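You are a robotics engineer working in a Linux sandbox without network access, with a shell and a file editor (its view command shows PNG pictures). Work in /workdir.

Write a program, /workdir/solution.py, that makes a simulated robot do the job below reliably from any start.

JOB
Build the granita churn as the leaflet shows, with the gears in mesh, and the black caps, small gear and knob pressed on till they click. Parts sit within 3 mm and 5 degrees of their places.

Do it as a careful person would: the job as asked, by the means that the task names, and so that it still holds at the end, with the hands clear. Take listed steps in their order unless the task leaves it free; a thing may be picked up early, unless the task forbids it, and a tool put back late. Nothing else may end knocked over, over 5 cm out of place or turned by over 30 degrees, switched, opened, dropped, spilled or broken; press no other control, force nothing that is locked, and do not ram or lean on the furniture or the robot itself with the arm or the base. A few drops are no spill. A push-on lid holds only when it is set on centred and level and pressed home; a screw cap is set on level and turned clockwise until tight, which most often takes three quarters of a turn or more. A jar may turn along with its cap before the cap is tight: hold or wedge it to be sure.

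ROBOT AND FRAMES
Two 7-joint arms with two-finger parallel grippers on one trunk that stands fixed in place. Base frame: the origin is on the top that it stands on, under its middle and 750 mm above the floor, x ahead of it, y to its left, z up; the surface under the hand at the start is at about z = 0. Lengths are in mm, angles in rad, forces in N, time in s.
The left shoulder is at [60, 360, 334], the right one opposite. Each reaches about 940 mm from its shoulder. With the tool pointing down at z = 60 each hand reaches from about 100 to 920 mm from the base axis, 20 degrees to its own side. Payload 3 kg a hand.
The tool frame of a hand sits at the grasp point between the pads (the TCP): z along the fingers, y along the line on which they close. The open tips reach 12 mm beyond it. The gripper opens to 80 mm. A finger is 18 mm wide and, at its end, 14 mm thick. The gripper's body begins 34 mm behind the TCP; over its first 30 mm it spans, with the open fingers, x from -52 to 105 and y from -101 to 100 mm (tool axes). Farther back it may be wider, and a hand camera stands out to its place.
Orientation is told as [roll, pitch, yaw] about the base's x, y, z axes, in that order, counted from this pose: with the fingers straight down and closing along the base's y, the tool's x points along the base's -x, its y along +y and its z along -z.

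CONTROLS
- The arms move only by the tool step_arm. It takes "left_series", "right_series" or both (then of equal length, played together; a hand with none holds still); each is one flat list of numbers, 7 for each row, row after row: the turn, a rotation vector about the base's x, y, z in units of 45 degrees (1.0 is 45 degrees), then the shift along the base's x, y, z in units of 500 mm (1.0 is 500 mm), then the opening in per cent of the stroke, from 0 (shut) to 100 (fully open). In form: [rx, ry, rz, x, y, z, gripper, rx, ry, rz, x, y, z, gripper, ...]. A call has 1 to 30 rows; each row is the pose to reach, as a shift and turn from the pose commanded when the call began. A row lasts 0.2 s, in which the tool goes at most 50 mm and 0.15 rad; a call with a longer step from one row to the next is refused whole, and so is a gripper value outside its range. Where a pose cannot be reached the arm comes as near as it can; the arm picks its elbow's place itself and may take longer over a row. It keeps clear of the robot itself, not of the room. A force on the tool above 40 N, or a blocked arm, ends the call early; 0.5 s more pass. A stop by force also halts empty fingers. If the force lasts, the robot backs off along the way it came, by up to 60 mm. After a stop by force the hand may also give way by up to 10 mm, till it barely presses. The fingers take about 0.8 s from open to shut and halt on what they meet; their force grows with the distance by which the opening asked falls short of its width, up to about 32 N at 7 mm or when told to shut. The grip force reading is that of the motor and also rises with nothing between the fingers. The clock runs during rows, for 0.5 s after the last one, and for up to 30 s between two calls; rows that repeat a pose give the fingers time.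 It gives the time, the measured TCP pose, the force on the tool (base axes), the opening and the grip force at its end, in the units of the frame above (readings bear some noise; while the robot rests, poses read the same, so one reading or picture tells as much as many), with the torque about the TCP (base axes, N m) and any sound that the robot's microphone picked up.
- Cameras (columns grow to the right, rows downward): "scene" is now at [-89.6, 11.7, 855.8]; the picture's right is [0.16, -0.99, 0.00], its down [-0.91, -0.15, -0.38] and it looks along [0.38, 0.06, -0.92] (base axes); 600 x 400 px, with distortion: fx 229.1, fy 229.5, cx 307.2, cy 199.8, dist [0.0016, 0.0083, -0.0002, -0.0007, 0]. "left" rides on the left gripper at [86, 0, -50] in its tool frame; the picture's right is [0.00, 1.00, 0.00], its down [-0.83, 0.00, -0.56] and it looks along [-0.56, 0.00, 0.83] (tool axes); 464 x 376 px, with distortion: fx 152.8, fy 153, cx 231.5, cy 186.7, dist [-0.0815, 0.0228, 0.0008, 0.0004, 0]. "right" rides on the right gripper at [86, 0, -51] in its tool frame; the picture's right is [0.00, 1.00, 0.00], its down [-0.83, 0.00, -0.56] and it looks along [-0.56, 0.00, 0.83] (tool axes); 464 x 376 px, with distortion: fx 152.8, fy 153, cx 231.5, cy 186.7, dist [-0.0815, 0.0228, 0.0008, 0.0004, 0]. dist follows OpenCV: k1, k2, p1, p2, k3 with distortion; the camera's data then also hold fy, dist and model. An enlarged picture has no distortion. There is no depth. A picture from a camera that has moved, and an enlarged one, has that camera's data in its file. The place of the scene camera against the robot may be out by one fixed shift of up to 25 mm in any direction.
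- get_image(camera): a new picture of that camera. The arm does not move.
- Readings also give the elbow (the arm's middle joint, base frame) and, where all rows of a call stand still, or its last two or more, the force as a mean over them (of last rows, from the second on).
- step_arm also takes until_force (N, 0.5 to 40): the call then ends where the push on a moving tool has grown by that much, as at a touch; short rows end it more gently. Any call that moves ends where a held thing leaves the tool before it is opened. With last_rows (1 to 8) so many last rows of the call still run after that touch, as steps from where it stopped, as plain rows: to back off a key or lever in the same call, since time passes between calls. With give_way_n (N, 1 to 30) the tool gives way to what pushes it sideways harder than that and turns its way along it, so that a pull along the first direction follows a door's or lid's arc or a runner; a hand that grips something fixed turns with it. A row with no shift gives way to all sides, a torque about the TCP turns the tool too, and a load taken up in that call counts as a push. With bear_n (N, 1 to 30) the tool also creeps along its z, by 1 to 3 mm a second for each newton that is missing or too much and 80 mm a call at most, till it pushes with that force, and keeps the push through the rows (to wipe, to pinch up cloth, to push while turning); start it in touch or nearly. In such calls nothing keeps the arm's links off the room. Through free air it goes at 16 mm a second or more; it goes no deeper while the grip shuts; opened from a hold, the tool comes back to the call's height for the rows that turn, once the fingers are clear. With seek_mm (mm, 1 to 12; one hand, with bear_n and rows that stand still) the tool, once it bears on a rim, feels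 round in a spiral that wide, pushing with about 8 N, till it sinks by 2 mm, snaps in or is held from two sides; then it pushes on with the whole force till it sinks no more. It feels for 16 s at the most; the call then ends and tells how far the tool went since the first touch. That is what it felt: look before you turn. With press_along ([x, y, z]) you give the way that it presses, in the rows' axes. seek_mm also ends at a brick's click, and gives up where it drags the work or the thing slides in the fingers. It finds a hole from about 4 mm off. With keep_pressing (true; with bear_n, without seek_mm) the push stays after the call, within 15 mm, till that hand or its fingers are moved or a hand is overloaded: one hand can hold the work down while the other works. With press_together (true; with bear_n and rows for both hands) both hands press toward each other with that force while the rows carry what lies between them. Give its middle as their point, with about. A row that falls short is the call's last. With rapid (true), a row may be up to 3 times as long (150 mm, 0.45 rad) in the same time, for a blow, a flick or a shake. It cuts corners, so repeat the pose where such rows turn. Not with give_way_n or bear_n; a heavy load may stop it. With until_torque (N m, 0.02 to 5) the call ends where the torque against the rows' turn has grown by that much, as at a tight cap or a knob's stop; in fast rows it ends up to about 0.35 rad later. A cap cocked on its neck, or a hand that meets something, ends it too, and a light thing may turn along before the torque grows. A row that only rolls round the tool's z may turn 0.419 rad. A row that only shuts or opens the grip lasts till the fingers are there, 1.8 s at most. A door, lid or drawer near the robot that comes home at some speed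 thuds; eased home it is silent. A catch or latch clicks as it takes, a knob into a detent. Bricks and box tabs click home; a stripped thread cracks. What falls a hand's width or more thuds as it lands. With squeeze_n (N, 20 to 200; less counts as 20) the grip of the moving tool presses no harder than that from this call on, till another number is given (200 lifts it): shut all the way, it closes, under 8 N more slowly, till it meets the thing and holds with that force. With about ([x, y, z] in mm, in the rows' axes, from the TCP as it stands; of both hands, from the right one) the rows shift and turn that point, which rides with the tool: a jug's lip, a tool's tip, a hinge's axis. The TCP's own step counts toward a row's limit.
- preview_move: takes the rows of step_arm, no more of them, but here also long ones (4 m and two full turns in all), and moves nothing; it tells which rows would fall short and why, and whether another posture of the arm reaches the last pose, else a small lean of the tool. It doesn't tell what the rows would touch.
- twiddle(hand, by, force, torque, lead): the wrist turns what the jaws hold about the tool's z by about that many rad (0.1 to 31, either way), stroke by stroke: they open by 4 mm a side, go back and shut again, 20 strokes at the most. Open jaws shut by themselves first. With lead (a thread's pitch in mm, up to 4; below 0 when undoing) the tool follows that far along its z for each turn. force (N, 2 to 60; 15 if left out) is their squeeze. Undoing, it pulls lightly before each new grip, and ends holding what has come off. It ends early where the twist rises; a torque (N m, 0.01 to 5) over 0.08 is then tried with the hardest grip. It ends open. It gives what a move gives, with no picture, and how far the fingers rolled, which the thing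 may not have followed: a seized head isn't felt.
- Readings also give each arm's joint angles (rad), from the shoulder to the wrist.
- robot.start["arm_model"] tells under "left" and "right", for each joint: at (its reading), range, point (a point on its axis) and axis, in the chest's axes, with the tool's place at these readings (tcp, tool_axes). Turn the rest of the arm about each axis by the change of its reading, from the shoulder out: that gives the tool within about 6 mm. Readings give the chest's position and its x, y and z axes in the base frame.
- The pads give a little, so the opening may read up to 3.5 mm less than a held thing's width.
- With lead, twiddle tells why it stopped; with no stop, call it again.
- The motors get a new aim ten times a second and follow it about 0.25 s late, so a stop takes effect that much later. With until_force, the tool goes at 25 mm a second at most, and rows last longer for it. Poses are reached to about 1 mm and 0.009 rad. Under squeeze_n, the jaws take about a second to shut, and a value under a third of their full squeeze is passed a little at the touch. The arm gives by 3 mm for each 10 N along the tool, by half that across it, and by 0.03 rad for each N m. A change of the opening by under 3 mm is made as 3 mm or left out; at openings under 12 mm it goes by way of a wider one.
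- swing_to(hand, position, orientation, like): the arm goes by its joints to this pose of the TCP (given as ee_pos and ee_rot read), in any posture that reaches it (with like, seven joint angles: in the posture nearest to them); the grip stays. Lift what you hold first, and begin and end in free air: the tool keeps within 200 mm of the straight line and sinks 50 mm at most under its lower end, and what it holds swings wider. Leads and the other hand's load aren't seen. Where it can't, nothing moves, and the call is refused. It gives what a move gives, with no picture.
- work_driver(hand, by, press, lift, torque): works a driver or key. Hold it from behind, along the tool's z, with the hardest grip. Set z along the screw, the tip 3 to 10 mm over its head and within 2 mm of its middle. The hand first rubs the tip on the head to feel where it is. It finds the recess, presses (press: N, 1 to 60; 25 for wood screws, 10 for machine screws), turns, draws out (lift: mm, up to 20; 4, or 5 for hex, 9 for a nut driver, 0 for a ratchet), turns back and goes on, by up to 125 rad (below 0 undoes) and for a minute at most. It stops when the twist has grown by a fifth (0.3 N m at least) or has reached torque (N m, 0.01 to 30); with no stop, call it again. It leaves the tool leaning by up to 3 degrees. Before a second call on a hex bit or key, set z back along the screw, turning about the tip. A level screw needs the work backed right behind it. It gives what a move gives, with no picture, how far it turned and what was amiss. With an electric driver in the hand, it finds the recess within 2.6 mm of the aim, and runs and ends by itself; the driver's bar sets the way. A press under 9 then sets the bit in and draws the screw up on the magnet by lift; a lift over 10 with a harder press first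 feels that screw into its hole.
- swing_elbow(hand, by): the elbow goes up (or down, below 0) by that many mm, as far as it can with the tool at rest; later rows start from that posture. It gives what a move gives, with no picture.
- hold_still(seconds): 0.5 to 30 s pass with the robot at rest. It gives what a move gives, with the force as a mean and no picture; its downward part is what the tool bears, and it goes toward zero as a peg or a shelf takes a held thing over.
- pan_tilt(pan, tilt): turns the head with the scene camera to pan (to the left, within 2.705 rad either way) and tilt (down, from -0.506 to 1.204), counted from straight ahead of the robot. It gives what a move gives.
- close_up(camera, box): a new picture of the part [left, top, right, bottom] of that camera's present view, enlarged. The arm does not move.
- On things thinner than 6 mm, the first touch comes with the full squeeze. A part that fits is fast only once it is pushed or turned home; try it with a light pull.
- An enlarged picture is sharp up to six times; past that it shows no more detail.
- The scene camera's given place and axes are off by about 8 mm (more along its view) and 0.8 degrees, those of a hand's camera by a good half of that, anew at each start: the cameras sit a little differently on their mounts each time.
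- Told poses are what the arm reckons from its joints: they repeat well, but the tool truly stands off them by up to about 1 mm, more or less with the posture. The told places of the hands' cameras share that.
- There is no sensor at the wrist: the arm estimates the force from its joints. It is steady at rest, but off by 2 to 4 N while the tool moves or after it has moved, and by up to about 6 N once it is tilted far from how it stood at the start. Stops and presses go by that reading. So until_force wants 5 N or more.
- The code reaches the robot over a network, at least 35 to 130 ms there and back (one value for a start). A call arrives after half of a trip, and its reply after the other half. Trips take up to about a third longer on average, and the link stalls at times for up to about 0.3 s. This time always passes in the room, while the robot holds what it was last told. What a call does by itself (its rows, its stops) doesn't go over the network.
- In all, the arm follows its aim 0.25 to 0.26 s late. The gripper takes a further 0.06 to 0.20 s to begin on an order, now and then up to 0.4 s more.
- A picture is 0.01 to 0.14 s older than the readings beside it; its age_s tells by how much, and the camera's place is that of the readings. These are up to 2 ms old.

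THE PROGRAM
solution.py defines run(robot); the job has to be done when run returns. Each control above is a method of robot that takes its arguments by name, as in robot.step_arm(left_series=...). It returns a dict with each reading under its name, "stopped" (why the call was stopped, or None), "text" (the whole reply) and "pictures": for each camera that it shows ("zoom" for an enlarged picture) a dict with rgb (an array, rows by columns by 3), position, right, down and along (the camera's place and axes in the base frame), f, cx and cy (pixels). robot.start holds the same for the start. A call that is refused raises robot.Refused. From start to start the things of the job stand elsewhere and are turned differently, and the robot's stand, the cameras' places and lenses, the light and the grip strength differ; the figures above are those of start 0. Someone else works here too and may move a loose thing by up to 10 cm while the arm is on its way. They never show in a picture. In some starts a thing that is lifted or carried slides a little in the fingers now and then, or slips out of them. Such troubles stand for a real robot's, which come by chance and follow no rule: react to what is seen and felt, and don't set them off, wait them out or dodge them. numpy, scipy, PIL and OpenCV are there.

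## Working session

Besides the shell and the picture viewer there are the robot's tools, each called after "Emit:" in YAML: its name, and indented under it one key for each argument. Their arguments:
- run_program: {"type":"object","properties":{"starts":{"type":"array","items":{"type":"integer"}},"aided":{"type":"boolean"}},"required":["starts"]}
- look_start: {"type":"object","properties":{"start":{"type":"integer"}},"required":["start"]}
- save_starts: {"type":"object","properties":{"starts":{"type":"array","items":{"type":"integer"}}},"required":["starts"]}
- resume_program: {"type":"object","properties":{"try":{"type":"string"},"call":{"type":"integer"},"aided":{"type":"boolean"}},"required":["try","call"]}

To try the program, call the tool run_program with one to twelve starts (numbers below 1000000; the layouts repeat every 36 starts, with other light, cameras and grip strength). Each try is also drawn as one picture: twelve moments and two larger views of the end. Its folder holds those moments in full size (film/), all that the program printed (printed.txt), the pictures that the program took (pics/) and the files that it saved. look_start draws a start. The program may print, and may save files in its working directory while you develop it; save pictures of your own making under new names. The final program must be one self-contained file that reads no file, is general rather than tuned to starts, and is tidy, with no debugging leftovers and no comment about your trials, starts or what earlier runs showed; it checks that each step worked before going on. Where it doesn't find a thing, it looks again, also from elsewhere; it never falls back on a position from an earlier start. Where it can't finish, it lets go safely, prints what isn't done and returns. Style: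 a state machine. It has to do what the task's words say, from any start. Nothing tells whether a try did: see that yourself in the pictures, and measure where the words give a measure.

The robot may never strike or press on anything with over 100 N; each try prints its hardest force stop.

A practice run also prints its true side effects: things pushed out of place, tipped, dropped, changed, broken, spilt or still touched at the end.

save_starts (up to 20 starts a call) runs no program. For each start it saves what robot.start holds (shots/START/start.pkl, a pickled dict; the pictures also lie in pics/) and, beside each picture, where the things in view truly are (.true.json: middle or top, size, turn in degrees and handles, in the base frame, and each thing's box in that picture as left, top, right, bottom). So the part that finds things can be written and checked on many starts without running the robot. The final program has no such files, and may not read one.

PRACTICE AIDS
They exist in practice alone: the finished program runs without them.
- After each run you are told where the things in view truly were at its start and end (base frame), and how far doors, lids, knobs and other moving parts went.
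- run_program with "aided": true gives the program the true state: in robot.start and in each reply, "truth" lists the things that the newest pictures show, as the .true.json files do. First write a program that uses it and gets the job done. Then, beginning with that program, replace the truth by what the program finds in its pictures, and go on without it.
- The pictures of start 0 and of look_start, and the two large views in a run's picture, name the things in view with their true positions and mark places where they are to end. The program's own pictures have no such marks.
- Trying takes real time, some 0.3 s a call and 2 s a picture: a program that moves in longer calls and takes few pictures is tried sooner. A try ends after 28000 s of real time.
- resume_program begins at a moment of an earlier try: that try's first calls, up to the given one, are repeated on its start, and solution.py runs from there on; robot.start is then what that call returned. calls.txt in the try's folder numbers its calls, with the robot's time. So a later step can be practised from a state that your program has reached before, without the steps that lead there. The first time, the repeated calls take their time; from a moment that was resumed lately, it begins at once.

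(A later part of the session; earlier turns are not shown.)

```bash
cd /workdir; cat dev/debug.py dev/off.py dev/plan.py dev/why.py dev/stub.py dev/lg.sh dev/sub.py
```

```text
"""Development wrapper: logs, overlays and checkpoints around the state machine."""
import sys,os,time,glob,pickle,traceback,copy
sys.path.insert(0,'/workdir/dev')
import lib
from lib import *
import ctypes
cv2.setNumThreads(1)
    for _n in ('openblas_set_num_threads','openblas_set_num_threads64_','scipy_openblas_set_num_threads64_','scipy_openblas_set_num_threads'):
        try: getattr(ctypes.CDLL(_l),_n)(1)
        except AttributeError: pass
np.set_printoptions(precision=2,suppress=True,linewidth=200)
STATES='retake resume seek route push_home rise survey find_stand calibrate map_bench choose approach grasp carry insert lower release check press recover give_up finish set_down seek_part seek_stand review redo'.split()
LOG=[];G={'n':0,'clock':0,'state':'','truth':[]}
def log(*a):
    with open('log.txt','a') as f: print(f"{G['clock']:6.1f}",*a,file=f)
def p6(T): return np.r_[origin(T),np.degrees(Rotation.from_matrix(T[:3,:3]).as_euler('xyz'))].round(2)
def short(t):
    t=str(t or '');i=t.find('; the commanded pose');return (t[:i] if i>0 else t)[:260].replace('the force on the tool changed by as much as was asked','TOUCH')
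def true_near(part):
    m=(part.skin.min(0)+part.skin.max(0))/2
    t=[x for x in G['truth'] if 'centre' in x]
    if t:
        x=min(t,key=lambda x:norm(np.array(x['centre'])-m));return f"mine {m.round(1)} true {x['centre']} yaw {x['yaw']} tilt {x['tilt']} z {x['foot_top_z']}"
    return ''
SEEN={}
def track(truth):
    c=G.get('churn');held=c and c.plan and c.hand.held_gap and c.part
    for t in truth:
        if 'centre' not in t: continue
        p=np.array(t['centre']);old=SEEN.setdefault(t['name'],[])
        if held and norm(p-(held.skin.min(0)+held.skin.max(0))/2)<12 and p[2]>held.shape.skin[:,2].max()/2+3:
            e=p-(held.skin.min(0)+held.skin.max(0))/2
            if norm(e)>2.2 or abs(t['tilt']-np.degrees(tilt_of(held.pose)))>2.5: log('     HELD off',t['name'],e.round(1),'tilt',t['tilt'],round(np.degrees(tilt_of(held.pose))))
            continue
        if not any(norm(p-q)<3 for q,_ in old):
            if G['state'] not in('survey',) : log('     NEW',t['name'],t['centre'],t['yaw'],t['tilt'],'was',[q.astype(int).tolist() for q,_ in old][-4:] if len(old)<7 else '')
            old.append((p,t))
class Proxy:
    def __init__(s,r): s._r=r;s.start=r.start;s.Refused=r.Refused
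    def __getattr__(s,name):
        f=getattr(s._r,name)
        def call(**k):
            try: r=f(**k)
            except s.Refused as e: log('   REFUSED',name,str(e)[:200],np.round(k.get('position',0)),np.round(k.get('like',0),2));raise
            G['n']+=1
            if 'clock' in r: G['clock']=r['clock']
            if r.get('truth') and name in('get_image','close_up'): G['truth']=r['truth'];track(r['truth'])
            if name in('step_arm','swing_to','hold_still'):
                h=k.get('hand') or ('left' if 'left_series' in k else 'right')
                ser=k.get(h+'_series');opt={a:b for a,b in k.items() if a not in(h+'_series','hand','position','orientation','like')}
                extra={a:b for a,b in r.items() if not a.startswith(('left_','right_','chest','head','truth','text','pictures','clock','stopped','left joints allow','right joints allow'))}
                log('  ',name[:5],h[0],(len(ser)//7,(np.array(ser[-4:-1])*500).round(1).tolist(),round(ser[-1]*.8)) if ser else '',opt or '','->',r[h+'_ee_pos'],'F',r[h+'_force'],'gap',r[h+'_finger_gap'],short(r['stopped']),extra or '')
            elif name=='preview_move' and 'every row' not in r['text']: log('   preview',r['text'][:300])
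            return r
        return call
def save(view,items,text):
    os.makedirs('dbg',exist_ok=True)
    cv2.imwrite(f"dbg/{G['clock']:06.1f}_{len(os.listdir('dbg')):03d}_{G['state']}.jpg",overlay(view,items,text=text),[cv2.IMWRITE_JPEG_QUALITY,92])
_fit=lib.fit
def fit_(shape,pose,views,freedom,*a,**k):
    p,s=_fit(shape,pose,views,freedom,*a,**k)
    if sys._getframe(1).f_code.co_name!='settle':
        d=inverse(pose)@p;log('     fit',sys._getframe(1).f_code.co_name,p6(d),round(s,2))
        for v in views[:2]: save(v,[(shape,p)],f"{G['clock']:.0f} {G['state']} {s:.2f}")
    return p,s
lib.fit=fit_
_settle=lib.settle
def settle_(rest,spot,views,span=8.0):
    p,m=_settle(rest,spot,views,span)
    if sys._getframe(1).f_code.co_name=='sight_loose':
        log('     settle',p6(inverse(spot)@p)[[0,1,5]],'at',p6(p)[[0,1,5]],round(m,2));save(views[0],[(rest.shape,p)],f"{G['clock']:.0f} {G['state']} {m:.2f}")
    return p,m
lib.settle=settle_
_cand=lib.candidates
def cand_(kind,views,count):
    f=_cand(kind,views,count);log('     cand',kind.name,[(round(m,2),kind.rests.index(r),p6(s)[[0,1,5]].round().astype(int).tolist()) for m,r,s in f[:count+2]]);return f
lib.candidates=cand_
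KINDS={k.name:k for k in vars(lib).values() if isinstance(k,Kind)}
TRUNK=Trunk([(60,-360,334),(60,360,334)])
class P(pickle.Pickler):
    def persistent_id(s,o):
        if isinstance(o,Proxy): return 'robot'
        if isinstance(o,View): return 'none'
        if isinstance(o,Trunk): return 'trunk'
        if isinstance(o,Kind): return ('kind',o.name)
        if isinstance(o,(Rest,Shape)):
            for k in KINDS.values():
                if o is k.shape: return ('shape',k.name)
                for i,r in enumerate(k.rests):
                    if o is r: return ('rest',k.name,i)
            if isinstance(o,Shape): return 'trunk'
class U(pickle.Unpickler):
    def persistent_load(s,i):
        if i=='robot': return s.robot
        if i=='none': return None
        if i=='trunk': return TRUNK
        k=KINDS[i[1]];return k if i[0]=='kind' else k.shape if i[0]=='shape' else k.rests[i[2]]
def wrapstate(name):
    f=getattr(Churn,name)
    def g(self):
        G['state']=name;G['churn']=self;t=time.process_time()
        log('STATE',name,len(self.built),self.part.kind.name if self.plan else '','calls',G['n'])
        if name in('choose','insert','lower','check','carry','recover','seek') and self.parts[1:] and not G.get('offline'):
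            os.makedirs('ck',exist_ok=True);failed,self.failed=self.failed,self.failed and self.failed.__name__
            with open(f"ck/{G['n']:04d}_{name}.pkl",'wb') as o: P(o).dump((G['n'],G['clock'],name,self))
            self.failed=failed
        if name=='choose' and not G.get('offline') and open('/workdir/dev/mode.txt').read().strip()=='survey': return None
        if name=='map_bench' and not G.get('offline'):
            with open('views.pkl','wb') as o: pickle.dump([[(dict(rgb=v.rgb,f=v.f,cx=v.centre[0],cy=v.centre[1]),v.pose,v.tool,v.wood) for v in vs] for vs in (self.close_views,self.wide_views)]+[SEEN],o)
        try: r=f(self)
        except (Trouble,self.robot.Refused) as e: log('TROUBLE',e);raise
        if name in('choose','route') and self.plan and r in(self.approach,self.carry):
            pl=self.plan;log('     plan',self.part.kind.name,pl.hand.name,'cost',round(pl.cost,2),'grasp',round(pl.grasp.width),round(pl.grasp.cost,1),'fetch',round(pl.fetch.cost,2),p6(pl.fetch.poses[2]@POINTING_DOWN).round(),'bring',round(pl.bring.cost,2),p6(pl.bring.poses[2]@POINTING_DOWN).round(),'cpu',round(time.process_time()-t,1))
        if name=='calibrate': log('     stand',p6(self.stand.pose),[p6(h.correction) for h in self.hands],'walls',self.walls)
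        if name=='check': log('     local',self.part.kind.name,p6(self.part.local),'merit',G.get('merit'),true_near(self.part)[:230])
        if name=='map_bench':
            from data import cloud_pic
            cv2.imwrite('cloud.png',cloud_pic(np.vstack([self.clutter[:,:3]]+[p.skin for p in self.parts])))
            for p in self.parts:
                m=(p.skin.min(0)+p.skin.max(0))/2;d=[(round(norm(m-q)),n) for n,l in SEEN.items() for q,_ in l]
                if d and min(d)[0]>6: log('     MISPLACED',p.kind.name,m.round(),min(d))
            if len(self.parts)<14: log('     MISSING',14-len(self.parts))
        return r
    g.__name__=name;setattr(Churn,name,g)
_sb=Churn.sight_built
def sb_(self):
    m=_sb(self);G['merit']=round(m,2);return m
Churn.sight_built=sb_
_ec=lib.edge_count
def ec_(*a):
    n=_ec(*a);log('     edges',n);return n
lib.edge_count=ec_
for n in STATES:
    if hasattr(Churn,n): wrapstate(n)
def run(robot):
    robot=Proxy(robot);t=time.time()
    try:
        if robot.start.get('clock',1)==0 and 'arm_model' in robot.start: Churn(robot).run()
        else:
            u=U(open(open('/workdir/dev/resume.txt').read().strip(),'rb'));u.robot=robot
            G['n'],G['clock'],name,c=u.load();print('resumed',G['clock'],robot.start.get('clock'))
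            c.failed=c.failed and getattr(c,c.failed)
            first=getattr(c,name);c.rise=first;c.run()
    except Exception: traceback.print_exc(file=sys.stdout,limit=-4)
    import resource;print('real',round(time.time()-t),'cpu',round(time.process_time()),'MB',resource.getrusage(0).ru_maxrss//1024)
import sys,os
sys.path.insert(0,'/workdir/dev')
os.makedirs('/tmp/off',exist_ok=True)
from debug import *
import debug
class Fake:
    start=None
    class Refused(Exception): pass
G['offline']=True
def load(path):
    u=U(open(path,'rb'));u.robot=Proxy(Fake)
    n,clock,name,c=u.load();os.chdir('/tmp/off');return c
"""Offline: plan the whole job from a survey checkpoint."""
from off import *
def whole(path,verbose=False):
    c=load(path);c.trunk=TRUNK;out=[];t0=time.process_time();q={h.name:c.parks[h.name] for h in c.hands};n=0
    while len(c.built)<13 and n<24:
        n+=1;t=time.process_time()
        try: r=c.choose()
        except Trouble as e: out.append(f'FAIL {e}');break
        if r!=c.approach: out.append('MISSING '+c.step.kind.name);break
        pl=c.plan;h=pl.hand;part=pl.part;room=c.room(h);flag=''
        if not next(room.routes(h.arm,q[h.name],pl.fetch.posture,np.zeros((0,4))),None): flag+=' NOROUTE1'
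        hold=inverse(pl.fetch.poses[2])@part.pose;load_=as_balls(thinned(carry(hold,part.shape.skin),20),12.)
        if not next(c.room(h,without=part).routes(h.arm,pl.fetch.posture,pl.bring.posture,load_),None): flag+=' NOROUTE2'
        if flag: c.barred.append((h.name,(pl.fetch if '1' in flag else pl.bring).poses[-1]))
        else:
            q={k:c.parks[k] for k in q};q[h.name]=pl.bring.posture
            if on_bench(pl.target): rest=part.kind.rests[0];part.lay(rest,pl.target@inverse(rest.pose))
            else: part.attach(c.stand,pl.target);c.built.append(part);c.barred=[]
        t=time.process_time()-t;lean=np.degrees(np.arccos(-pl.fetch.poses[2][2,2].clip(-1,1)));lean2=np.degrees(np.arccos(-pl.bring.poses[2][2,2].clip(-1,1)))
        if verbose or flag or on_bench(pl.target) or pl.cost>4 or part.kind is KNOB or t>10:
            out.append(f"{part.kind.name[:9]}{'>bench' if on_bench(pl.target) else ''} {h.name[0]} c{pl.cost:.1f} g{pl.grasp.cost:.1f} w{pl.grasp.width:.0f} l{lean:.0f}/{lean2:.0f} {t:.0f}s{flag}")
    return c,out,time.process_time()-t0
if __name__=='__main__':
    for d in sys.argv[1:]:
        f=sorted(glob.glob(f'/workdir/runs/{d}/ck/*choose*'))
        if not f: print(d,'no checkpoint');continue
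        c,out,t=whole(f[0]);print(d,f'{t:.0f}s',' | '.join(out),flush=True)
from plan import *
from data import cloud_pic
def why(c):
    kind=c.step.kind
    for part in [p for p in c.parts if p.kind is kind and p.holder is None]:
        print(' part',p6(part.spot).round()[[0,1,5]]);res=[];rooms={h:c.room(h,without=part) for h in c.hands};room=rooms[c.hands[0]]
        for g in part.rest.grasps:
            for yaw in spins(part.rest.period):
                pose=part.spot@turn(Z*yaw)@g.pose;res.append((room.around_hand(pose,opening_for(g)),g,pose))
        res.sort(key=lambda r:-r[0]);ok=[r for r in res if r[0]>1.5];print('  hand fits',len(ok),'of',len(res),'best',round(res[0][0],1),p6(res[0][2]@POINTING_DOWN).round())
        for h in c.hands:
            reach=[r for r in ok if len(h.arm.postures(r[2]))]
            post=[r for r in reach if rooms[h].best_posture(h.arm,[r[2]])]
            way=[r for r in post if best_way(rooms[h],h.arm,[(0,r[2])],opening_for(r[1]),carry(inverse(r[2]),part.skin[::8]),99)]
            print('  ',h.name,'aimed',h.aimed,'reach',len(reach),'posture',len(post),'way',len(way),way and p6(way[0][2]@POINTING_DOWN).round())
        print('  stopovers',len(c.stopovers(part)),'free',len(list(itertools.islice(c.free_spots(part),40))))
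if __name__=='__main__':
    ims=[]
    for d in sys.argv[1:]:
        c,out,t=whole(sorted(glob.glob(f'/workdir/runs/{d}/ck/*choose*'))[0]);print(d,out[-1],len(c.built))
        if len(c.built)<13: why(c)
        I=cloud_pic(np.vstack([c.clutter[:,:3],TRUNK.balls[TRUNK.balls[:,2]<100,:3]]+[p.skin for p in c.parts]));cv2.putText(I,d,(5,20),0,.6,(255,255,255));ims.append(I[:,50:800])
    if len(ims)%2: ims.append(0*ims[0])
    cv2.imwrite('/tmp/a.png',np.vstack([np.hstack(ims[i:i+2]) for i in range(0,len(ims),2)]))
import sys; sys.path.insert(0,'/workdir/dev')
from debug import run
#!/bin/bash
# usage: lg.sh RUN [pattern]
grep -E "${2:-plan|local|TROUBLE|preview|TOUCH|REFUSED|stopped|sound|click}" /workdir/runs/$1*/log.txt | sed 's/{.until_force.: /{uf /; s/stopped in row/row/; s/ (left hand)//; s/ (right hand)//; s/   */ /g' | cut -c1-${3:-240}
def sub(path,old,new,count=1):
    path='/workdir/'+path
    s=open(path).read()
    assert old in s,(path,old)
    open(path,'w').write(s.replace(old,new) if count==0 else s.replace(old,new,count))
def between(path,a,b,new):
    path='/workdir/'+path
    s=open(path).read();i=s.index(a);j=s.index(b,i) if b else len(s)
    open(path,'w').write(s[:i]+new+s[j:])
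```

Emit:
run_program:
  starts: [75,40,43,48,49,50,52]
  aided: true

```text
start 75: the program ran to its end; ended at 864 s after 579 calls; force stops 0; side effects: none; picture: runs/036_start75/film.png
truly, at the start (base frame, mm): churn stand middle [436.0, -65.0, 82.0], turned 92.0 degrees; chiller pack middle [195.0, -202.0, 47.0], turned -117.0 degrees; chiller pack middle [441.0, 244.0, 47.0], turned 119.0 degrees; chiller pack middle [482.0, 113.0, 47.0], turned -91.0 degrees; chiller pack middle [162.0, 228.0, 47.0], turned 171.0 degrees; freezing can middle [405.0, 110.0, 53.0], turned -87.0 degrees; churn paddle middle [450.0, -308.0, 75.0], turned -38.0 degrees; can lid middle [179.0, 139.0, 14.0], turned 80.0 degrees; gear bridge middle [234.0, 9.0, 13.0], turned 21.0 degrees; large gear middle [332.0, -331.0, 13.0], turned 40.0 degrees; locking cap middle [235.0, -271.0, 9.0], turned -131.0 degrees; locking cap middle [81.0, -233.0, 9.0], turned -87.0 degrees; small gear middle [250.0, -213.0, 11.0], turned -88.0 degrees; crank knob middle [214.0, -126.0, 9.0], turned 100.0 degrees; leaflet middle [632.0, -80.0, 133.0], turned -90.0 degrees; press spindle middle [425.0, 335.0, 31.0], turned -90.0 degrees
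truly, at the end (base frame, mm): churn stand middle [439.0, -70.0, 82.0], turned 87.0 degrees; chiller pack middle [382.0, -67.0, 59.0], turned -93.0 degrees; chiller pack middle [442.0, -14.0, 59.0], turned -3.0 degrees; chiller pack middle [494.0, -72.0, 59.0], turned -93.0 degrees; chiller pack middle [436.0, -127.0, 59.0], turned -3.0 degrees; freezing can middle [562.0, 205.0, 42.0], turned -59.0 degrees; churn paddle middle [450.0, -308.0, 75.0], turned -38.0 degrees; can lid middle [179.0, 139.0, 14.0], turned 80.0 degrees; gear bridge middle [234.0, 9.0, 13.0], turned 21.0 degrees; large gear middle [332.0, -331.0, 13.0], turned 40.0 degrees; locking cap middle [235.0, -271.0, 9.0], turned -131.0 degrees; locking cap middle [81.0, -233.0, 9.0], turned -87.0 degrees; small gear middle [250.0, -213.0, 11.0], turned -88.0 degrees; crank knob middle [214.0, -126.0, 9.0], turned 100.0 degrees
lower: the chiller pack did not go in
lower: the chiller pack did not go in
lower: the chiller pack did not go in
carry: the right hand has lost its load
seek: the can is not to be seen
seek: the can is not to be seen
seek: the can is not to be seen
seek: the can is not to be seen
seek: the can is not to be seen
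Not done: can, paddle, lid, bridge, cap, cap, small gear, large gear, knob
real 535 cpu 44 MB 397

start 40: the program ran to its end; ended at 1051 s after 829 calls; force stops 0; side effects: none; picture: runs/036_start40/film.png
truly, at the start (base frame, mm): churn stand middle [305.0, -58.0, 82.0], turned -91.0 degrees; chiller pack middle [49.0, 161.0, 47.0], turned -62.0 degrees; chiller pack middle [310.0, 252.0, 47.0], turned 159.0 degrees; chiller pack middle [538.0, 258.0, 47.0], turned 154.0 degrees; chiller pack middle [430.0, 167.0, 47.0], turned 103.0 degrees; freezing can middle [316.0, 152.0, 53.0], turned -162.0 degrees; churn paddle middle [417.0, -343.0, 75.0], turned -179.0 degrees; can lid middle [156.0, 198.0, 14.0], turned -66.0 degrees; gear bridge middle [176.0, -67.0, 13.0], turned -87.0 degrees; large gear middle [430.0, -176.0, 13.0], turned 172.0 degrees; locking cap middle [250.0, -246.0, 9.0], turned -64.0 degrees; locking cap middle [236.0, -306.0, 9.0], turned 8.0 degrees; small gear middle [111.0, 100.0, 11.0], turned -159.0 degrees; crank knob middle [159.0, -213.0, 9.0], turned 173.0 degrees; leaflet middle [582.0, -80.0, 133.0], turned -90.0 degrees; press spindle middle [375.0, 335.0, 31.0], turned -90.0 degrees
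truly, at the end (base frame, mm): churn stand middle [306.0, -57.0, 82.0], turned -92.0 degrees; chiller pack middle [308.0, -1.0, 59.0], turned 178.0 degrees; chiller pack middle [361.0, -59.0, 59.0], turned -92.0 degrees; chiller pack middle [250.0, -55.0, 59.0], turned -92.0 degrees; chiller pack middle [303.0, -112.0, 59.0], turned 178.0 degrees; freezing can middle [305.0, -57.0, 65.0], turned 30.0 degrees; churn paddle middle [305.0, -57.0, 91.0], turned -2.0 degrees; can lid middle [305.0, -56.0, 124.0], turned -64.0 degrees; gear bridge middle [306.0, -58.0, 153.0], turned -92.0 degrees; large gear middle [304.0, -94.0, 164.0], turned -94.0 degrees; locking cap middle [303.0, -142.0, 159.0], turned -36.0 degrees; locking cap middle [310.0, 28.0, 159.0], turned 95.0 degrees; small gear middle [305.0, -57.0, 162.0], turned -143.0 degrees; crank knob middle [289.0, -93.0, 180.0], turned 3.0 degrees
approach: the right arm found no clear way
lower: the bridge did not go in
grasp: the cap is not where it was
insert: the small gear does not show in the fingers
insert: the small gear does not show in the fingers
insert: the small gear does not show in the fingers
carry: the left hand has lost its load
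The churn is built.
real 731 cpu 115 MB 917

start 43: the program ran to its end; ended at 725 s after 622 calls; force stops 0; side effects: none; picture: runs/036_start43/film.png
truly, at the start (base frame, mm): churn stand middle [354.0, -223.0, 82.0], turned -92.0 degrees; chiller pack middle [305.0, -30.0, 47.0], turned 54.0 degrees; chiller pack middle [234.0, 105.0, 47.0], turned -120.0 degrees; chiller pack middle [311.0, 176.0, 47.0], turned -5.0 degrees; chiller pack middle [512.0, 113.0, 47.0], turned -171.0 degrees; freezing can middle [408.0, 24.0, 53.0], turned -80.0 degrees; churn paddle middle [371.0, -536.0, 75.0], turned -179.0 degrees; can lid middle [103.0, -92.0, 14.0], turned -12.0 degrees; gear bridge middle [236.0, -213.0, 13.0], turned -90.0 degrees; large gear middle [128.0, -220.0, 13.0], turned 25.0 degrees; locking cap middle [347.0, -466.0, 9.0], turned -25.0 degrees; locking cap middle [129.0, -528.0, 9.0], turned -70.0 degrees; small gear middle [356.0, -356.0, 11.0], turned 61.0 degrees; crank knob middle [275.0, -412.0, 9.0], turned -9.0 degrees; leaflet middle [574.0, -187.0, 133.0], turned -90.0 degrees; press spindle middle [425.0, 235.0, 31.0], turned -90.0 degrees
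truly, at the end (base frame, mm): churn stand middle [354.0, -223.0, 82.0], turned -92.0 degrees; chiller pack middle [299.0, -222.0, 59.0], turned 88.0 degrees; chiller pack middle [411.0, -224.0, 59.0], turned -92.0 degrees; chiller pack middle [357.0, -167.0, 59.0], turned -2.0 degrees; chiller pack middle [353.0, -279.0, 59.0], turned -2.0 degrees; freezing can middle [355.0, -223.0, 65.0], turned -38.0 degrees; can lid middle [354.0, -222.0, 124.0], turned 106.0 degrees; gear bridge middle [354.0, -224.0, 153.0], turned -92.0 degrees; large gear middle [353.0, -261.0, 164.0], turned -67.0 degrees; locking cap middle [352.0, -308.0, 159.0], turned -11.0 degrees; locking cap middle [357.0, -138.0, 159.0], turned 34.0 degrees; small gear middle [354.0, -223.0, 162.0], turned 154.0 degrees; crank knob middle [339.0, -267.0, 180.0], turned -25.0 degrees
The churn is built.
real 530 cpu 63 MB 851

start 48: the program ran to its end; ended at 680 s after 597 calls; force stops 0; side effects: none; picture: runs/036_start48/film.png
truly, at the start (base frame, mm): churn stand middle [369.0, -130.0, 82.0], turned -90.0 degrees; chiller pack middle [154.0, -23.0, 47.0], turned 153.0 degrees; chiller pack middle [275.0, 211.0, 47.0], turned 130.0 degrees; chiller pack middle [451.0, 51.0, 47.0], turned 8.0 degrees; chiller pack middle [526.0, 223.0, 47.0], turned 110.0 degrees; freezing can middle [355.0, 46.0, 53.0], turned -8.0 degrees; churn paddle middle [300.0, -426.0, 75.0], turned -27.0 degrees; can lid middle [183.0, 90.0, 14.0], turned -102.0 degrees; gear bridge middle [143.0, -164.0, 13.0], turned -117.0 degrees; large gear middle [449.0, -284.0, 13.0], turned -102.0 degrees; locking cap middle [267.0, -506.0, 9.0], turned -47.0 degrees; locking cap middle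 [210.0, -304.0, 9.0], turned 87.0 degrees; small gear middle [366.0, -541.0, 11.0], turned 91.0 degrees; crank knob middle [465.0, -371.0, 9.0], turned 141.0 degrees; leaflet middle [614.0, -87.0, 133.0], turned -95.0 degrees; granita pot middle [280.0, -715.0, 28.0], turned -90.0 degrees
truly, at the end (base frame, mm): churn stand middle [369.0, -130.0, 82.0], turned -90.0 degrees; chiller pack middle [370.0, -186.0, 59.0], turned -180.0 degrees; chiller pack middle [369.0, -74.0, 59.0], turned 180.0 degrees; chiller pack middle [425.0, -131.0, 59.0], turned -90.0 degrees; chiller pack middle [313.0, -129.0, 59.0], turned 90.0 degrees; freezing can middle [371.0, -130.0, 65.0], turned -23.0 degrees; can lid middle [371.0, -130.0, 124.0], turned -102.0 degrees; gear bridge middle [370.0, -130.0, 153.0], turned -90.0 degrees; large gear middle [370.0, -167.0, 164.0], turned 9.0 degrees; locking cap middle [369.0, -215.0, 159.0], turned 73.0 degrees; locking cap middle [369.0, -45.0, 159.0], turned -3.0 degrees; small gear middle [371.0, -130.0, 162.0], turned 132.0 degrees; crank knob middle [373.0, -183.0, 180.0], turned -63.0 degrees
The churn is built.
real 499 cpu 56 MB 788

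start 49: the program ran to its end; ended at 693 s after 611 calls; force stops 0; side effects: none; picture: runs/036_start49/film.png
truly, at the start (base frame, mm): churn stand middle [391.0, -111.0, 82.0], turned 3.0 degrees; chiller pack middle [290.0, 57.0, 47.0], turned 92.0 degrees; chiller pack middle [333.0, 64.0, 47.0], turned -101.0 degrees; chiller pack middle [209.0, 81.0, 47.0], turned 39.0 degrees; chiller pack middle [384.0, 209.0, 47.0], turned 64.0 degrees; freezing can middle [462.0, 48.0, 53.0], turned 173.0 degrees; churn paddle middle [448.0, -379.0, 75.0], turned -109.0 degrees; can lid middle [116.0, -68.0, 14.0], turned 106.0 degrees; gear bridge middle [258.0, -121.0, 13.0], turned -91.0 degrees; large gear middle [156.0, -211.0, 13.0], turned 120.0 degrees; locking cap middle [316.0, -232.0, 9.0], turned -143.0 degrees; locking cap middle [397.0, -463.0, 9.0], turned -59.0 degrees; small gear middle [300.0, -289.0, 11.0], turned 63.0 degrees; crank knob middle [278.0, -408.0, 9.0], turned 72.0 degrees; leaflet middle [632.0, -130.0, 133.0], turned -90.0 degrees
truly, at the end (base frame, mm): churn stand middle [391.0, -111.0, 82.0], turned 3.0 degrees; chiller pack middle [447.0, -107.0, 59.0], turned 93.0 degrees; chiller pack middle [335.0, -114.0, 59.0], turned -88.0 degrees; chiller pack middle [394.0, -166.0, 59.0], turned 3.0 degrees; chiller pack middle [389.0, -55.0, 59.0], turned -177.0 degrees; freezing can middle [392.0, -111.0, 65.0], turned 41.0 degrees; churn paddle middle [390.0, -110.0, 91.0], turned -177.0 degrees; can lid middle [391.0, -111.0, 124.0], turned -130.0 degrees; gear bridge middle [391.0, -111.0, 153.0], turned 2.0 degrees; large gear middle [428.0, -109.0, 164.0], turned 8.0 degrees; locking cap middle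 [306.0, -115.0, 159.0], turned -171.0 degrees; locking cap middle [476.0, -106.0, 159.0], turned 5.0 degrees; small gear middle [390.0, -110.0, 162.0], turned 77.0 degrees; crank knob middle [430.0, -124.0, 180.0], turned 58.0 degrees
The churn is built.
real 507 cpu 58 MB 704

start 50: the program ran to its end; ended at 738 s after 636 calls; force stops 0; side effects: none; picture: runs/036_start50/film.png
truly, at the start (base frame, mm): churn stand middle [392.0, 3.0, 82.0], turned -83.0 degrees; chiller pack middle [244.0, -16.0, 47.0], turned -179.0 degrees; chiller pack middle [300.0, 300.0, 47.0], turned 11.0 degrees; chiller pack middle [130.0, 204.0, 47.0], turned 128.0 degrees; chiller pack middle [472.0, 302.0, 47.0], turned -84.0 degrees; freezing can middle [413.0, 173.0, 53.0], turned -95.0 degrees; churn paddle middle [371.0, -265.0, 75.0], turned -157.0 degrees; can lid middle [278.0, 171.0, 14.0], turned -83.0 degrees; gear bridge middle [118.0, -14.0, 13.0], turned -92.0 degrees; large gear middle [207.0, -321.0, 13.0], turned 117.0 degrees; locking cap middle [269.0, -65.0, 9.0], turned 165.0 degrees; locking cap middle [266.0, -235.0, 9.0], turned -160.0 degrees; small gear middle [345.0, -134.0, 11.0], turned -87.0 degrees; crank knob middle [226.0, -173.0, 9.0], turned 108.0 degrees; leaflet middle [622.0, -49.0, 133.0], turned -89.0 degrees
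truly, at the end (base frame, mm): churn stand middle [392.0, 3.0, 82.0], turned -83.0 degrees; chiller pack middle [399.0, -53.0, 59.0], turned -173.0 degrees; chiller pack middle [448.0, 10.0, 59.0], turned -82.0 degrees; chiller pack middle [385.0, 59.0, 59.0], turned -173.0 degrees; chiller pack middle [337.0, -3.0, 59.0], turned 96.0 degrees; freezing can middle [393.0, 5.0, 65.0], turned -58.0 degrees; churn paddle middle [392.0, 4.0, 91.0], turned 6.0 degrees; can lid middle [392.0, 4.0, 124.0], turned 44.0 degrees; gear bridge middle [392.0, 4.0, 153.0], turned -83.0 degrees; large gear middle [396.0, -32.0, 164.0], turned 2.0 degrees; locking cap middle [383.0, 88.0, 159.0], turned 127.0 degrees; locking cap middle [403.0, -81.0, 159.0], turned -80.0 degrees; small gear middle [392.0, 4.0, 162.0], turned -44.0 degrees; crank knob middle [397.0, -47.0, 180.0], turned -65.0 degrees
grasp: the left arm fell short of its pose
The churn is built.
real 525 cpu 74 MB 856

start 52: the program ran to its end; ended at 786 s after 683 calls; force stops 0; side effects: none; picture: runs/036_start52/film.png
truly, at the start (base frame, mm): churn stand middle [429.0, -10.0, 82.0], turned 88.0 degrees; chiller pack middle [180.0, 196.0, 47.0], turned -105.0 degrees; chiller pack middle [305.0, 358.0, 47.0], turned -7.0 degrees; chiller pack middle [260.0, 56.0, 47.0], turned -2.0 degrees; chiller pack middle [211.0, 330.0, 47.0], turned 37.0 degrees; freezing can middle [457.0, 222.0, 53.0], turned -38.0 degrees; churn paddle middle [398.0, -179.0, 75.0], turned 68.0 degrees; can lid middle [323.0, 214.0, 14.0], turned -98.0 degrees; gear bridge middle [164.0, -199.0, 13.0], turned -112.0 degrees; large gear middle [482.0, -353.0, 13.0], turned -63.0 degrees; locking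 cap middle [277.0, -123.0, 9.0], turned 107.0 degrees; locking cap middle [256.0, -399.0, 9.0], turned 117.0 degrees; small gear middle [298.0, -65.0, 11.0], turned -103.0 degrees; crank knob middle [301.0, -283.0, 9.0], turned -125.0 degrees; leaflet middle [623.0, -78.0, 133.0], turned -90.0 degrees; granita pot middle [280.0, -565.0, 28.0], turned -90.0 degrees
truly, at the end (base frame, mm): churn stand middle [429.0, -10.0, 82.0], turned 88.0 degrees; chiller pack middle [431.0, 47.0, 59.0], turned 177.0 degrees; chiller pack middle [372.0, -7.0, 59.0], turned 87.0 degrees; chiller pack middle [484.0, -11.0, 59.0], turned -93.0 degrees; chiller pack middle [426.0, -66.0, 59.0], turned 177.0 degrees; freezing can middle [428.0, -9.0, 65.0], turned 169.0 degrees; churn paddle middle [428.0, -9.0, 91.0], turned -91.0 degrees; can lid middle [428.0, -9.0, 124.0], turned 79.0 degrees; gear bridge middle [428.0, -10.0, 153.0], turned 88.0 degrees; large gear middle [430.0, 27.0, 164.0], turned 94.0 degrees; locking cap middle [431.0, 75.0, 159.0], turned 118.0 degrees; locking cap middle [424.0, -95.0, 159.0], turned 39.0 degrees; small gear middle [428.0, -9.0, 162.0], turned -142.0 degrees; crank knob middle [445.0, 28.0, 180.0], turned 63.0 degrees
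grasp: the chiller pack is not where it was
approach: the right arm found no clear way
grasp: the chiller pack is not where it was
grasp: the cap is not where it was
The churn is built.
real 551 cpu 69 MB 818
```

```bash
cd /workdir; grep -n "TROUBLE\|NEW\|HELD" runs/036_start75/log.txt | cut -c1-200 | head -50; dev/lg.sh 036_start75 "plan|local|stand" 200 | head -30
```

```text
59: 107.1      NEW spindle holder [425.0, 335.0, 15.0] -90.0 0 was []
72: 117.2      HELD off chiller pack [ 0.7 -0.3 -6.2] tilt 0 0
77: 120.2      HELD off chiller pack [ 0.8 -0.9 -7.6] tilt 0 1
80: 120.2      HELD off chiller pack [ 0.5 -0.2 -7.8] tilt 0 1
84: 122.4      HELD off chiller pack [ 0.5 -0.1 -8.8] tilt 1 0
87: 122.4      HELD off chiller pack [ 0.5  0.3 -9.9] tilt 1 1
103: 180.5 TROUBLE the chiller pack did not go in
110: 184.2      NEW churn stand [437.0, -68.0, 82.0] 89.0 0 was [[436, -65, 82]]
111: 184.2      HELD off chiller pack [-1.4  0.9 -8.8] tilt 2 0
116: 186.1      HELD off chiller pack [-0.4  0.4 -9.7] tilt 2 2
119: 186.1      HELD off chiller pack [ -0.4   0.5 -11.9] tilt 2 2
123: 188.1      HELD off chiller pack [ -0.2  -0.2 -11.3] tilt 1 0
126: 188.1      NEW chiller pack [492.0, -67.0, 133.0] 91.0 1 was [[195, -202, 47], [441, 244, 47], [482, 113, 47], [162, 228, 47]]
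145: 255.1 TROUBLE the chiller pack did not go in
152: 258.6      NEW chiller pack [489.0, -61.0, 244.0] 92.0 2 was [[441, 244, 47], [482, 113, 47], [162, 228, 47], [492, -67, 133]]
157: 260.4      NEW chiller pack [492.0, -65.0, 240.0] 90.0 0 was [[482, 113, 47], [162, 228, 47], [492, -67, 133], [489, -61, 244]]
186: 324.8 TROUBLE the chiller pack did not go in
197: 330.5      NEW chiller pack [279.0, -78.0, 161.0] 91.0 2 was 
210: 341.9      NEW chiller pack [279.0, -80.0, 47.0] 91.0 0 was 
223: 352.0      HELD off chiller pack [ 0.9 -0.2 -7. ] tilt 0 0
228: 353.9      HELD off chiller pack [-2.  -0.7  1.3] tilt 0 0
254: 378.9      NEW chiller pack [494.0, -72.0, 59.0] -93.0 0 was 
303: 423.7      NEW chiller pack [442.0, -14.0, 59.0] -3.0 0 was 
355: 464.8      NEW chiller pack [382.0, -67.0, 59.0] -93.0 0 was 
410: 514.2      NEW chiller pack [436.0, -127.0, 59.0] -3.0 0 was 
433: 530.1 TROUBLE the right hand has lost its load
440: 533.7      NEW freezing can [562.0, 205.0, 42.0] -59.0 90 was [[405, 110, 53]]
466: 587.9 TROUBLE the can is not to be seen
499: 650.9      NEW oak stave [340.0, 436.0, 47.0] -90.0 0 was [[300, 364, 47], [340, 364, 47], [260, 436, 47], [300, 436, 47]]
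502: 652.8 TROUBLE the can is not to be seen
538: 723.2 TROUBLE the can is not to be seen
557: 757.5      NEW leaflet [454.0, -1030.0, 133.0] -90.0 0 was [[632, -80, 133]]
574: 788.7 TROUBLE the can is not to be seen
610: 859.7 TROUBLE the can is not to be seen
 43.3 STATE find_stand 0 calls 48
 43.3 cand stand [(0.82, 0, [435, -74, 92]), (0.24, 0, [384, -54, 54])]
 82.1 stand [434.03 -64.33 -0.97 0. 0. 92.07] [array([ 3.62, -2.04, 0.51, -0.06, 0.74, 0.04]), array([ 0.31, -1.97, 1.97, 0.45, 0.38, -0.24])] walls [734. 735.]
 82.1 plan chiller pack right cost 0.97 grasp 20 0.0 fetch 0.07 [441. 243. 93. 0. 0. 118.] bring 0.9 [490. -62. 104. 0. 0. 92.] cpu 0.3
 120.2 fit sight_stand [-0.37 0.08 0.03 0. 0. 0.07] 0.95
 122.4 fit sight_stand [ 0.21 0.04 0.06 0. 0. -0.07] 0.94
 184.2 plan chiller pack right cost 0.97 grasp 20 0.0 fetch 0.07 [441. 243. 93. 0. 0. 118.] bring 1.19 [490. -60. 101. -0. 0. 93.] cpu 0.0
 184.2 NEW churn stand [437.0, -68.0, 82.0] 89.0 0 was [[436, -65, 82]]
 186.1 fit sight_stand [-2.45 -1.76 0.01 0. 0. -2.41] 0.95
 188.1 fit sight_stand [-0.14 0.03 0.01 0. 0. -0.1 ] 0.94
 258.6 plan chiller pack right cost 0.97 grasp 20 0.0 fetch 0.07 [441. 243. 93. 0. 0. 118.] bring 1.97 [491. -63. 98. -2. 2. 90.] cpu 0.0
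 260.4 fit sight_stand [-1.32 -1.96 -0.01 0. 0. -1.04] 0.95
 264.9 fit sight_stand [-0.05 0.23 0.03 0. 0. -0.1 ] 0.95
 328.2 plan chiller pack right cost 0.97 grasp 20 0.0 fetch 0.07 [441. 243. 93. 0. 0. 118.] bring 0.72 [278. -74. 82. -2. 5. 91.] cpu 0.3
 337.4 plan chiller pack right cost 1.25 grasp 66 0.2 fetch 0.46 [481. 113. 93. 0. 0. 0.] bring 0.78 [494. -70. 104. 0. 0. -2.] cpu 0.3
 353.9 fit sight_stand [-1.19 -0.18 0.03 0. 0. -1.53] 0.98
 357.5 fit sight_stand [ 0.38 0.27 -0.06 0. 0. 0. ] 0.96
 383.7 fit sight_stand [-0.3 -0.15 -0.07 0. 0. 0.04] 0.94
 383.7 local chiller pack [ 1.3 -55.22 12.22 0. 0. 179.59] merit 0.63 mine [492.7 -71.1 58.3] true [494.0, -72.0, 59.0] yaw -93.0 tilt 0 z [12.0, 106.0]
 383.7 plan chiller pack left cost 2.6 grasp 66 0.7 fetch 0.8 [281. -80. 95. 0. 11. -0.] bring 1.5 [440. -14. 106. 0. 11. -93.] cpu 0.7
 405.4 fit sight_stand [-0.03 -1.52 0.05 0. 0. -0.14] 0.98
 407.3 fit sight_stand [ 0.25 -0.08 0.02 0. 0. 0.03] 0.99
 426.4 fit sight_stand [-0.35 -0.37 0.05 0. 0. -0.02] 0.97
 426.4 local chiller pack [56.31 -0.13 11.97 0. 0. 89.87] merit 0.6 mine [442.7 -13.5 58.2] true [442.0, -14.0, 59.0] yaw -3.0 tilt 0 z [12.0, 106.0]
 426.4 plan chiller pack left cost 1.87 grasp 20 0.6 fetch 0.94 [ 195. -201. 95. 0. -11. -117.] bring 0.93 [383. -66. 106. -0. -11. -93.] cpu 0.2
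 441.6 fit sight_stand [-0.43 0.44 -0.06 0. 0. -0.06] 0.89
 446.0 fit sight_stand [ 0.23 -0.18 -0.06 0. 0. 0.05] 0.82
 467.4 fit sight_stand [ 0.09 -0.01 -0.01 0. 0. -0.04] 0.92
 467.4 local chiller pack [ -0.37 56.21 11.75 0. 0. 179.69] merit 0.67 mine [383.1 -67. 57.9] true [382.0, -67.0, 59.0] yaw -93.0 tilt 0 z [12.0, 106.0]
 467.4 plan chiller pack right cost 4.34 grasp 66 1.2 fetch 3.01 [ 162. 226. 96. 0. 23. -100.] bring 1.03 [ 436. -124. 107. 0. 23. 87.] cpu 0.3
```

View /workdir/runs/036_start75/film.png

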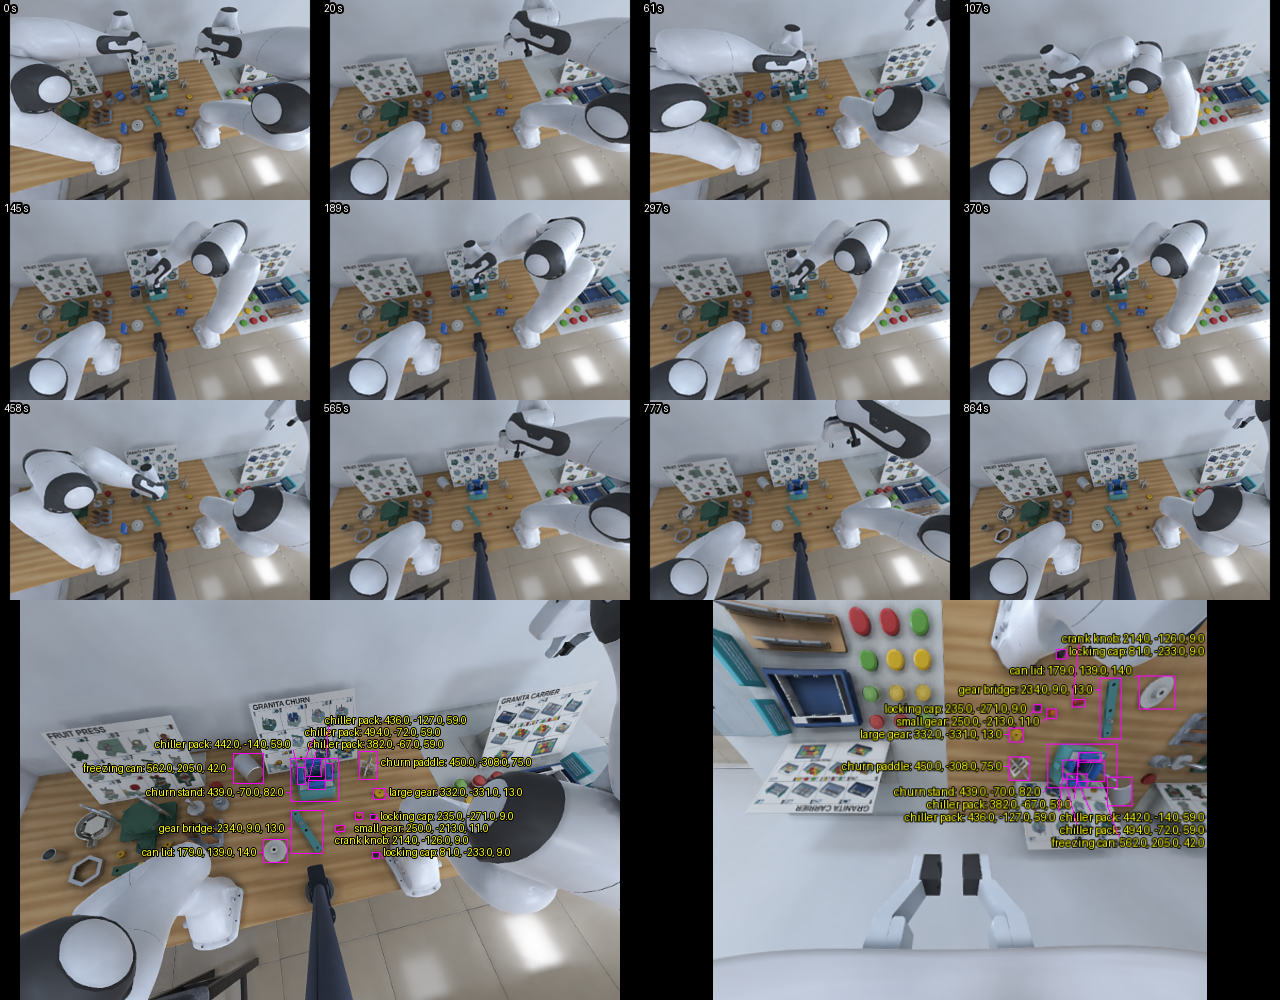

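```bash
cd /workdir; sed -n '60,103p;412,442p' runs/036_start75/log.txt | sed 's/{.until_force.: /{uf /; s/stopped in row/row/; s/ (left hand)//; s/ (right hand)//; s/   */ /g' | cut -c1-260
```

```text
 107.1 settle [1.5 0.4 0.28] at [439.61 244.45 118.73] 0.86
 107.1 STATE grasp 0 chiller pack calls 77
 108.6 step_ r (1, [0.0, 0.0, 0.0], 32) -> [440.0, 242.9, 223.2] F [-0.6, 0.5, 1.5] gap 31.6 
 110.1 step_ r (4, [-0.4, 1.6, -95.0], 32) -> [440.4, 244.9, 128.6] F [0.2, 0.0, 1.4] gap 31.6 
 110.1 settle [ 0.5 0.23 -0.12] at [439.16 244.78 118.61] 0.75
 112.1 step_ r (6, [-1.2, -0.1, -30.4], 32) {uf 8.0} -> [439.2, 244.1, 98.1] F [-0.3, -1.5, 0.8] gap 31.6 
 113.1 step_ r (2, [-0.0, 0.7, -4.9], 32) -> [439.2, 245.0, 93.2] F [-0.5, -1.8, 1.1] gap 31.6 
 114.1 step_ r (1, [0.0, 0.0, 0.0], 0) -> [439.2, 245.0, 93.3] F [-0.4, -1.7, 1.3] gap 19.5 
 114.1 fit fit_load [-0.9 0.62 1.19 -0.25 0.5 0.15] 0.95
 114.1 STATE carry 0 chiller pack calls 84
 115.6 step_ r (3, [0.0, 0.0, 34.9], 0) -> [438.8, 245.2, 127.5] F [-0.8, -0.1, -0.7] gap 19.5 
 117.2 step_ r (4, [1.9, -1.9, 95.7], 0) -> [440.7, 243.2, 223.6] F [-0.7, 0.8, -0.5] gap 19.2 
 117.2 HELD off chiller pack [ 0.7 -0.3 -6.2] tilt 0 0
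 117.2 fit fit_load [-0.67 0.47 0.08 -0.2 -0.3 0.32] 0.68
 117.2 fit fit_load [-2.89 0. -0.19 0. 3.32 -0. ] 0.29
 120.2 swing r -> [490.1, -61.3, 297.9] F [-0.8, 0.3, -0.8] gap 19.2 
 120.2 STATE insert 0 chiller pack calls 89
 120.2 HELD off chiller pack [ 0.8 -0.9 -7.6] tilt 0 1
 120.2 fit fit_load [-0.24 0.57 -0.02 0.04 0.5 0.33] 0.67
 120.2 fit fit_load [-4.62 -0. 0.73 -0. 3.84 0. ] 0.35
 120.2 HELD off chiller pack [ 0.5 -0.2 -7.8] tilt 0 1
 120.2 edges 365
 120.2 fit sight_stand [-0.37 0.08 0.03 0. 0. 0.07] 0.95
 122.4 step_ r (4, [-0.2, 0.7, -108.7], 0) -> [490.3, -60.9, 189.9] F [0.5, -0.1, 0.4] gap 19.2 
 122.4 HELD off chiller pack [ 0.5 -0.1 -8.8] tilt 1 0
 122.4 fit fit_load [-0.71 0.37 0.1 -0.61 0.84 0.26] 0.72
 122.4 fit fit_load [-5.04 0. 1.34 0. 4.11 -0. ] 0.36
 122.4 HELD off chiller pack [ 0.5 0.3 -9.9] tilt 1 1
 122.4 edges 262
 122.4 fit sight_stand [ 0.21 0.04 0.06 0. 0. -0.07] 0.94
 123.7 step_ r (1, [-0.7, 0.6, -13.2], 0) -> [489.2, -60.7, 176.4] F [0.0, -0.2, 1.0] gap 19.2 
 123.7 STATE lower 0 chiller pack calls 95
 125.9 step_ r (8, [-0.0, -0.0, -12.0], 0) {uf 7.0} -> [489.5, -60.4, 164.6] F [-1.4, 0.1, 0.0] gap 19.2 
 129.7 step_ r (16, [-0.0, -0.0, -60.4], 0) {uf 7.0} -> [490.0, -60.5, 111.3] F [0.3, -1.0, 1.7] gap 19.2 row 16: TOUCH 
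 130.8 step_ r (2, [-0.0, -0.0, -7.1], 0) {uf 7.0} -> [489.6, -60.4, 111.3] F [-0.9, -0.8, 3.0] gap 19.2 row 2: TOUCH 
 144.7 step_ r (3, [0.0, 0.0, 0.0], 0) {'bear_n': 12, 'seek_mm': 3, 'press_along': [0, 0, -1]} -> [490.0, -64.3, 111.2] F [0.1, 1.3, 1.9] gap 19.2 row 3: it sank and bears again, or is held from two sides {'the right tool went since the first touch': [0.5, -4.
 146.1 step_ r (6, [-0.0, -0.0, -8.0], 0) {uf 7.0} -> [490.4, -64.2, 111.2] F [-0.3, 0.0, 1.2] gap 19.2 row 4: TOUCH 
 152.9 step_ r (3, [0.0, 0.0, 0.0], 0) {'bear_n': 12, 'seek_mm': 3, 'press_along': [0, 0, -1]} -> [490.3, -63.0, 111.3] F [-1.4, -2.2, 1.4] gap 19.2 row 3: it sank and bears again, or is held from two sides {'the right tool went since the first touch': [-0.4, 
 154.4 step_ r (6, [-0.0, -0.0, -8.2], 0) {uf 7.0} -> [490.5, -63.0, 111.3] F [-1.1, -0.9, 1.8] gap 19.2 row 4: TOUCH 
 160.5 step_ r (3, [0.0, 0.0, 0.0], 0) {'bear_n': 12, 'seek_mm': 3, 'press_along': [0, 0, -1]} -> [492.3, -66.3, 110.9] F [0.2, -0.7, 2.1] gap 19.2 row 3: it sank and bears again, or is held from two sides {'the right tool went since the first touch': [1.4, -3
 162.0 step_ r (6, [-0.0, -0.0, -7.7], 0) {uf 7.0} -> [492.4, -66.2, 110.9] F [0.2, 0.4, 1.1] gap 19.2 row 4: TOUCH 
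 179.2 step_ r (3, [0.0, 0.0, 0.0], 0) {'bear_n': 12, 'seek_mm': 3, 'press_along': [0, 0, -1]} -> [492.4, -66.1, 110.7] F [-5.6, -5.2, 10.7] gap 19.2 {'the right tool went since the first touch': [-0.3, 0.1, -0.2]}
 180.5 step_ r (6, [-0.0, -0.0, -7.6], 0) {uf 7.0} -> [492.5, -65.9, 110.8] F [-3.4, -0.9, 3.3] gap 19.2 row 4: TOUCH 
 180.5 TROUBLE the chiller pack did not go in
 516.9 edges 701
 516.9 fit sight_stand [ 0.01 -0.02 -0.05 0. 0. 0.11] 0.91
 516.9 fit sight_built [-0.17 -0.21 -0.04 0. 0. 0.13] 0.74
 516.9 fit sight_built [-0.17 -0.21 -0.04 0. 0. 0.13] 0.74
 516.9 local chiller pack [-56.41 0.17 11.96 0. 0. -89.87] merit 0.55 mine [ 434.4 -125.9 58. ] true [436.0, -127.0, 59.0] yaw -3.0 tilt 0 z [12.0, 106.0]
 516.9 STATE choose 4 chiller pack calls 329
 516.9 plan can right cost 1.56 grasp 4 0.0 fetch 0.07 [440. 130. 107. 0. 0. 120.] bring 1.5 [ 465. -100. 118. 0. 0. 42.] cpu 0.4
 516.9 STATE approach 4 can calls 329
 520.3 swing r -> [440.3, 130.1, 237.1] F [-1.3, -0.6, 0.9] gap 79.7 
 520.3 settle [-1.37 -0.8 0. ] at [403.76 110.57 -60. ] 0.82
 520.3 STATE grasp 4 can calls 332
 522.0 step_ r (1, [0.0, 0.0, 0.0], 16) -> [440.6, 129.8, 237.2] F [-1.2, -0.5, 1.0] gap 15.8 
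 523.4 step_ r (4, [-1.7, 1.1, -94.8], 16) -> [439.0, 130.7, 143.0] F [-1.8, 0.6, 1.0] gap 15.8 
 523.4 settle [0.28 0.06 0. ] at [403.95 110.36 -60. ] 0.67
 525.4 step_ r (6, [0.1, -0.0, -30.6], 16) {uf 8.0} -> [439.0, 130.8, 111.8] F [-0.7, -0.8, 0.2] gap 15.8 
 526.4 step_ r (2, [0.1, -0.1, -4.4], 16) -> [439.0, 130.7, 107.6] F [0.1, 0.0, 0.5] gap 15.8 
 527.4 step_ r (1, [0.0, 0.0, 0.0], 0) -> [438.9, 130.7, 107.9] F [-0.8, -0.5, 0.5] gap 3.7 
 527.4 fit fit_load [-0.55 -0.12 0.93 -0.09 -0.02 0.06] 0.96
 527.4 STATE carry 4 can calls 339
 528.8 step_ r (3, [0.0, 0.0, 34.5], 0) -> [438.2, 130.6, 141.7] F [-1.2, 0.0, -1.5] gap 3.7 
 530.1 step_ r (4, [2.1, -0.5, 95.7], 0) -> [440.6, 130.6, 238.1] F [-1.0, -0.2, 0.9] gap 0.0 row 4: the held thing left the tool 
 530.1 TROUBLE the right hand has lost its load
 530.1 STATE recover 4 can calls 341
 531.1 step_ r (1, [0.0, 0.0, 0.0], 13) -> [440.7, 130.6, 238.3] F [-0.1, 0.9, 0.1] gap 13.0 
 531.1 STATE resume 4 can calls 342
 531.1 STATE seek 4 can calls 342
 532.5 step_ r (1, [0.0, 0.0, 0.0], 80) -> [440.7, 130.6, 238.1] F [-0.2, 1.0, 0.1] gap 79.4 
 533.7 swing r -> [404.9, 110.3, 301.0] F [-1.0, -1.1, 1.2] gap 79.4 
 533.7 NEW freezing can [562.0, 205.0, 42.0] -59.0 90 was [[405, 110, 53]]
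 536.2 swing r -> [405.4, 109.8, 300.5] F [-0.5, -1.2, -0.1] gap 79.4 
 540.4 swing r -> [405.2, 109.8, 299.7] F [-1.7, 0.2, 0.6] gap 79.4 
```

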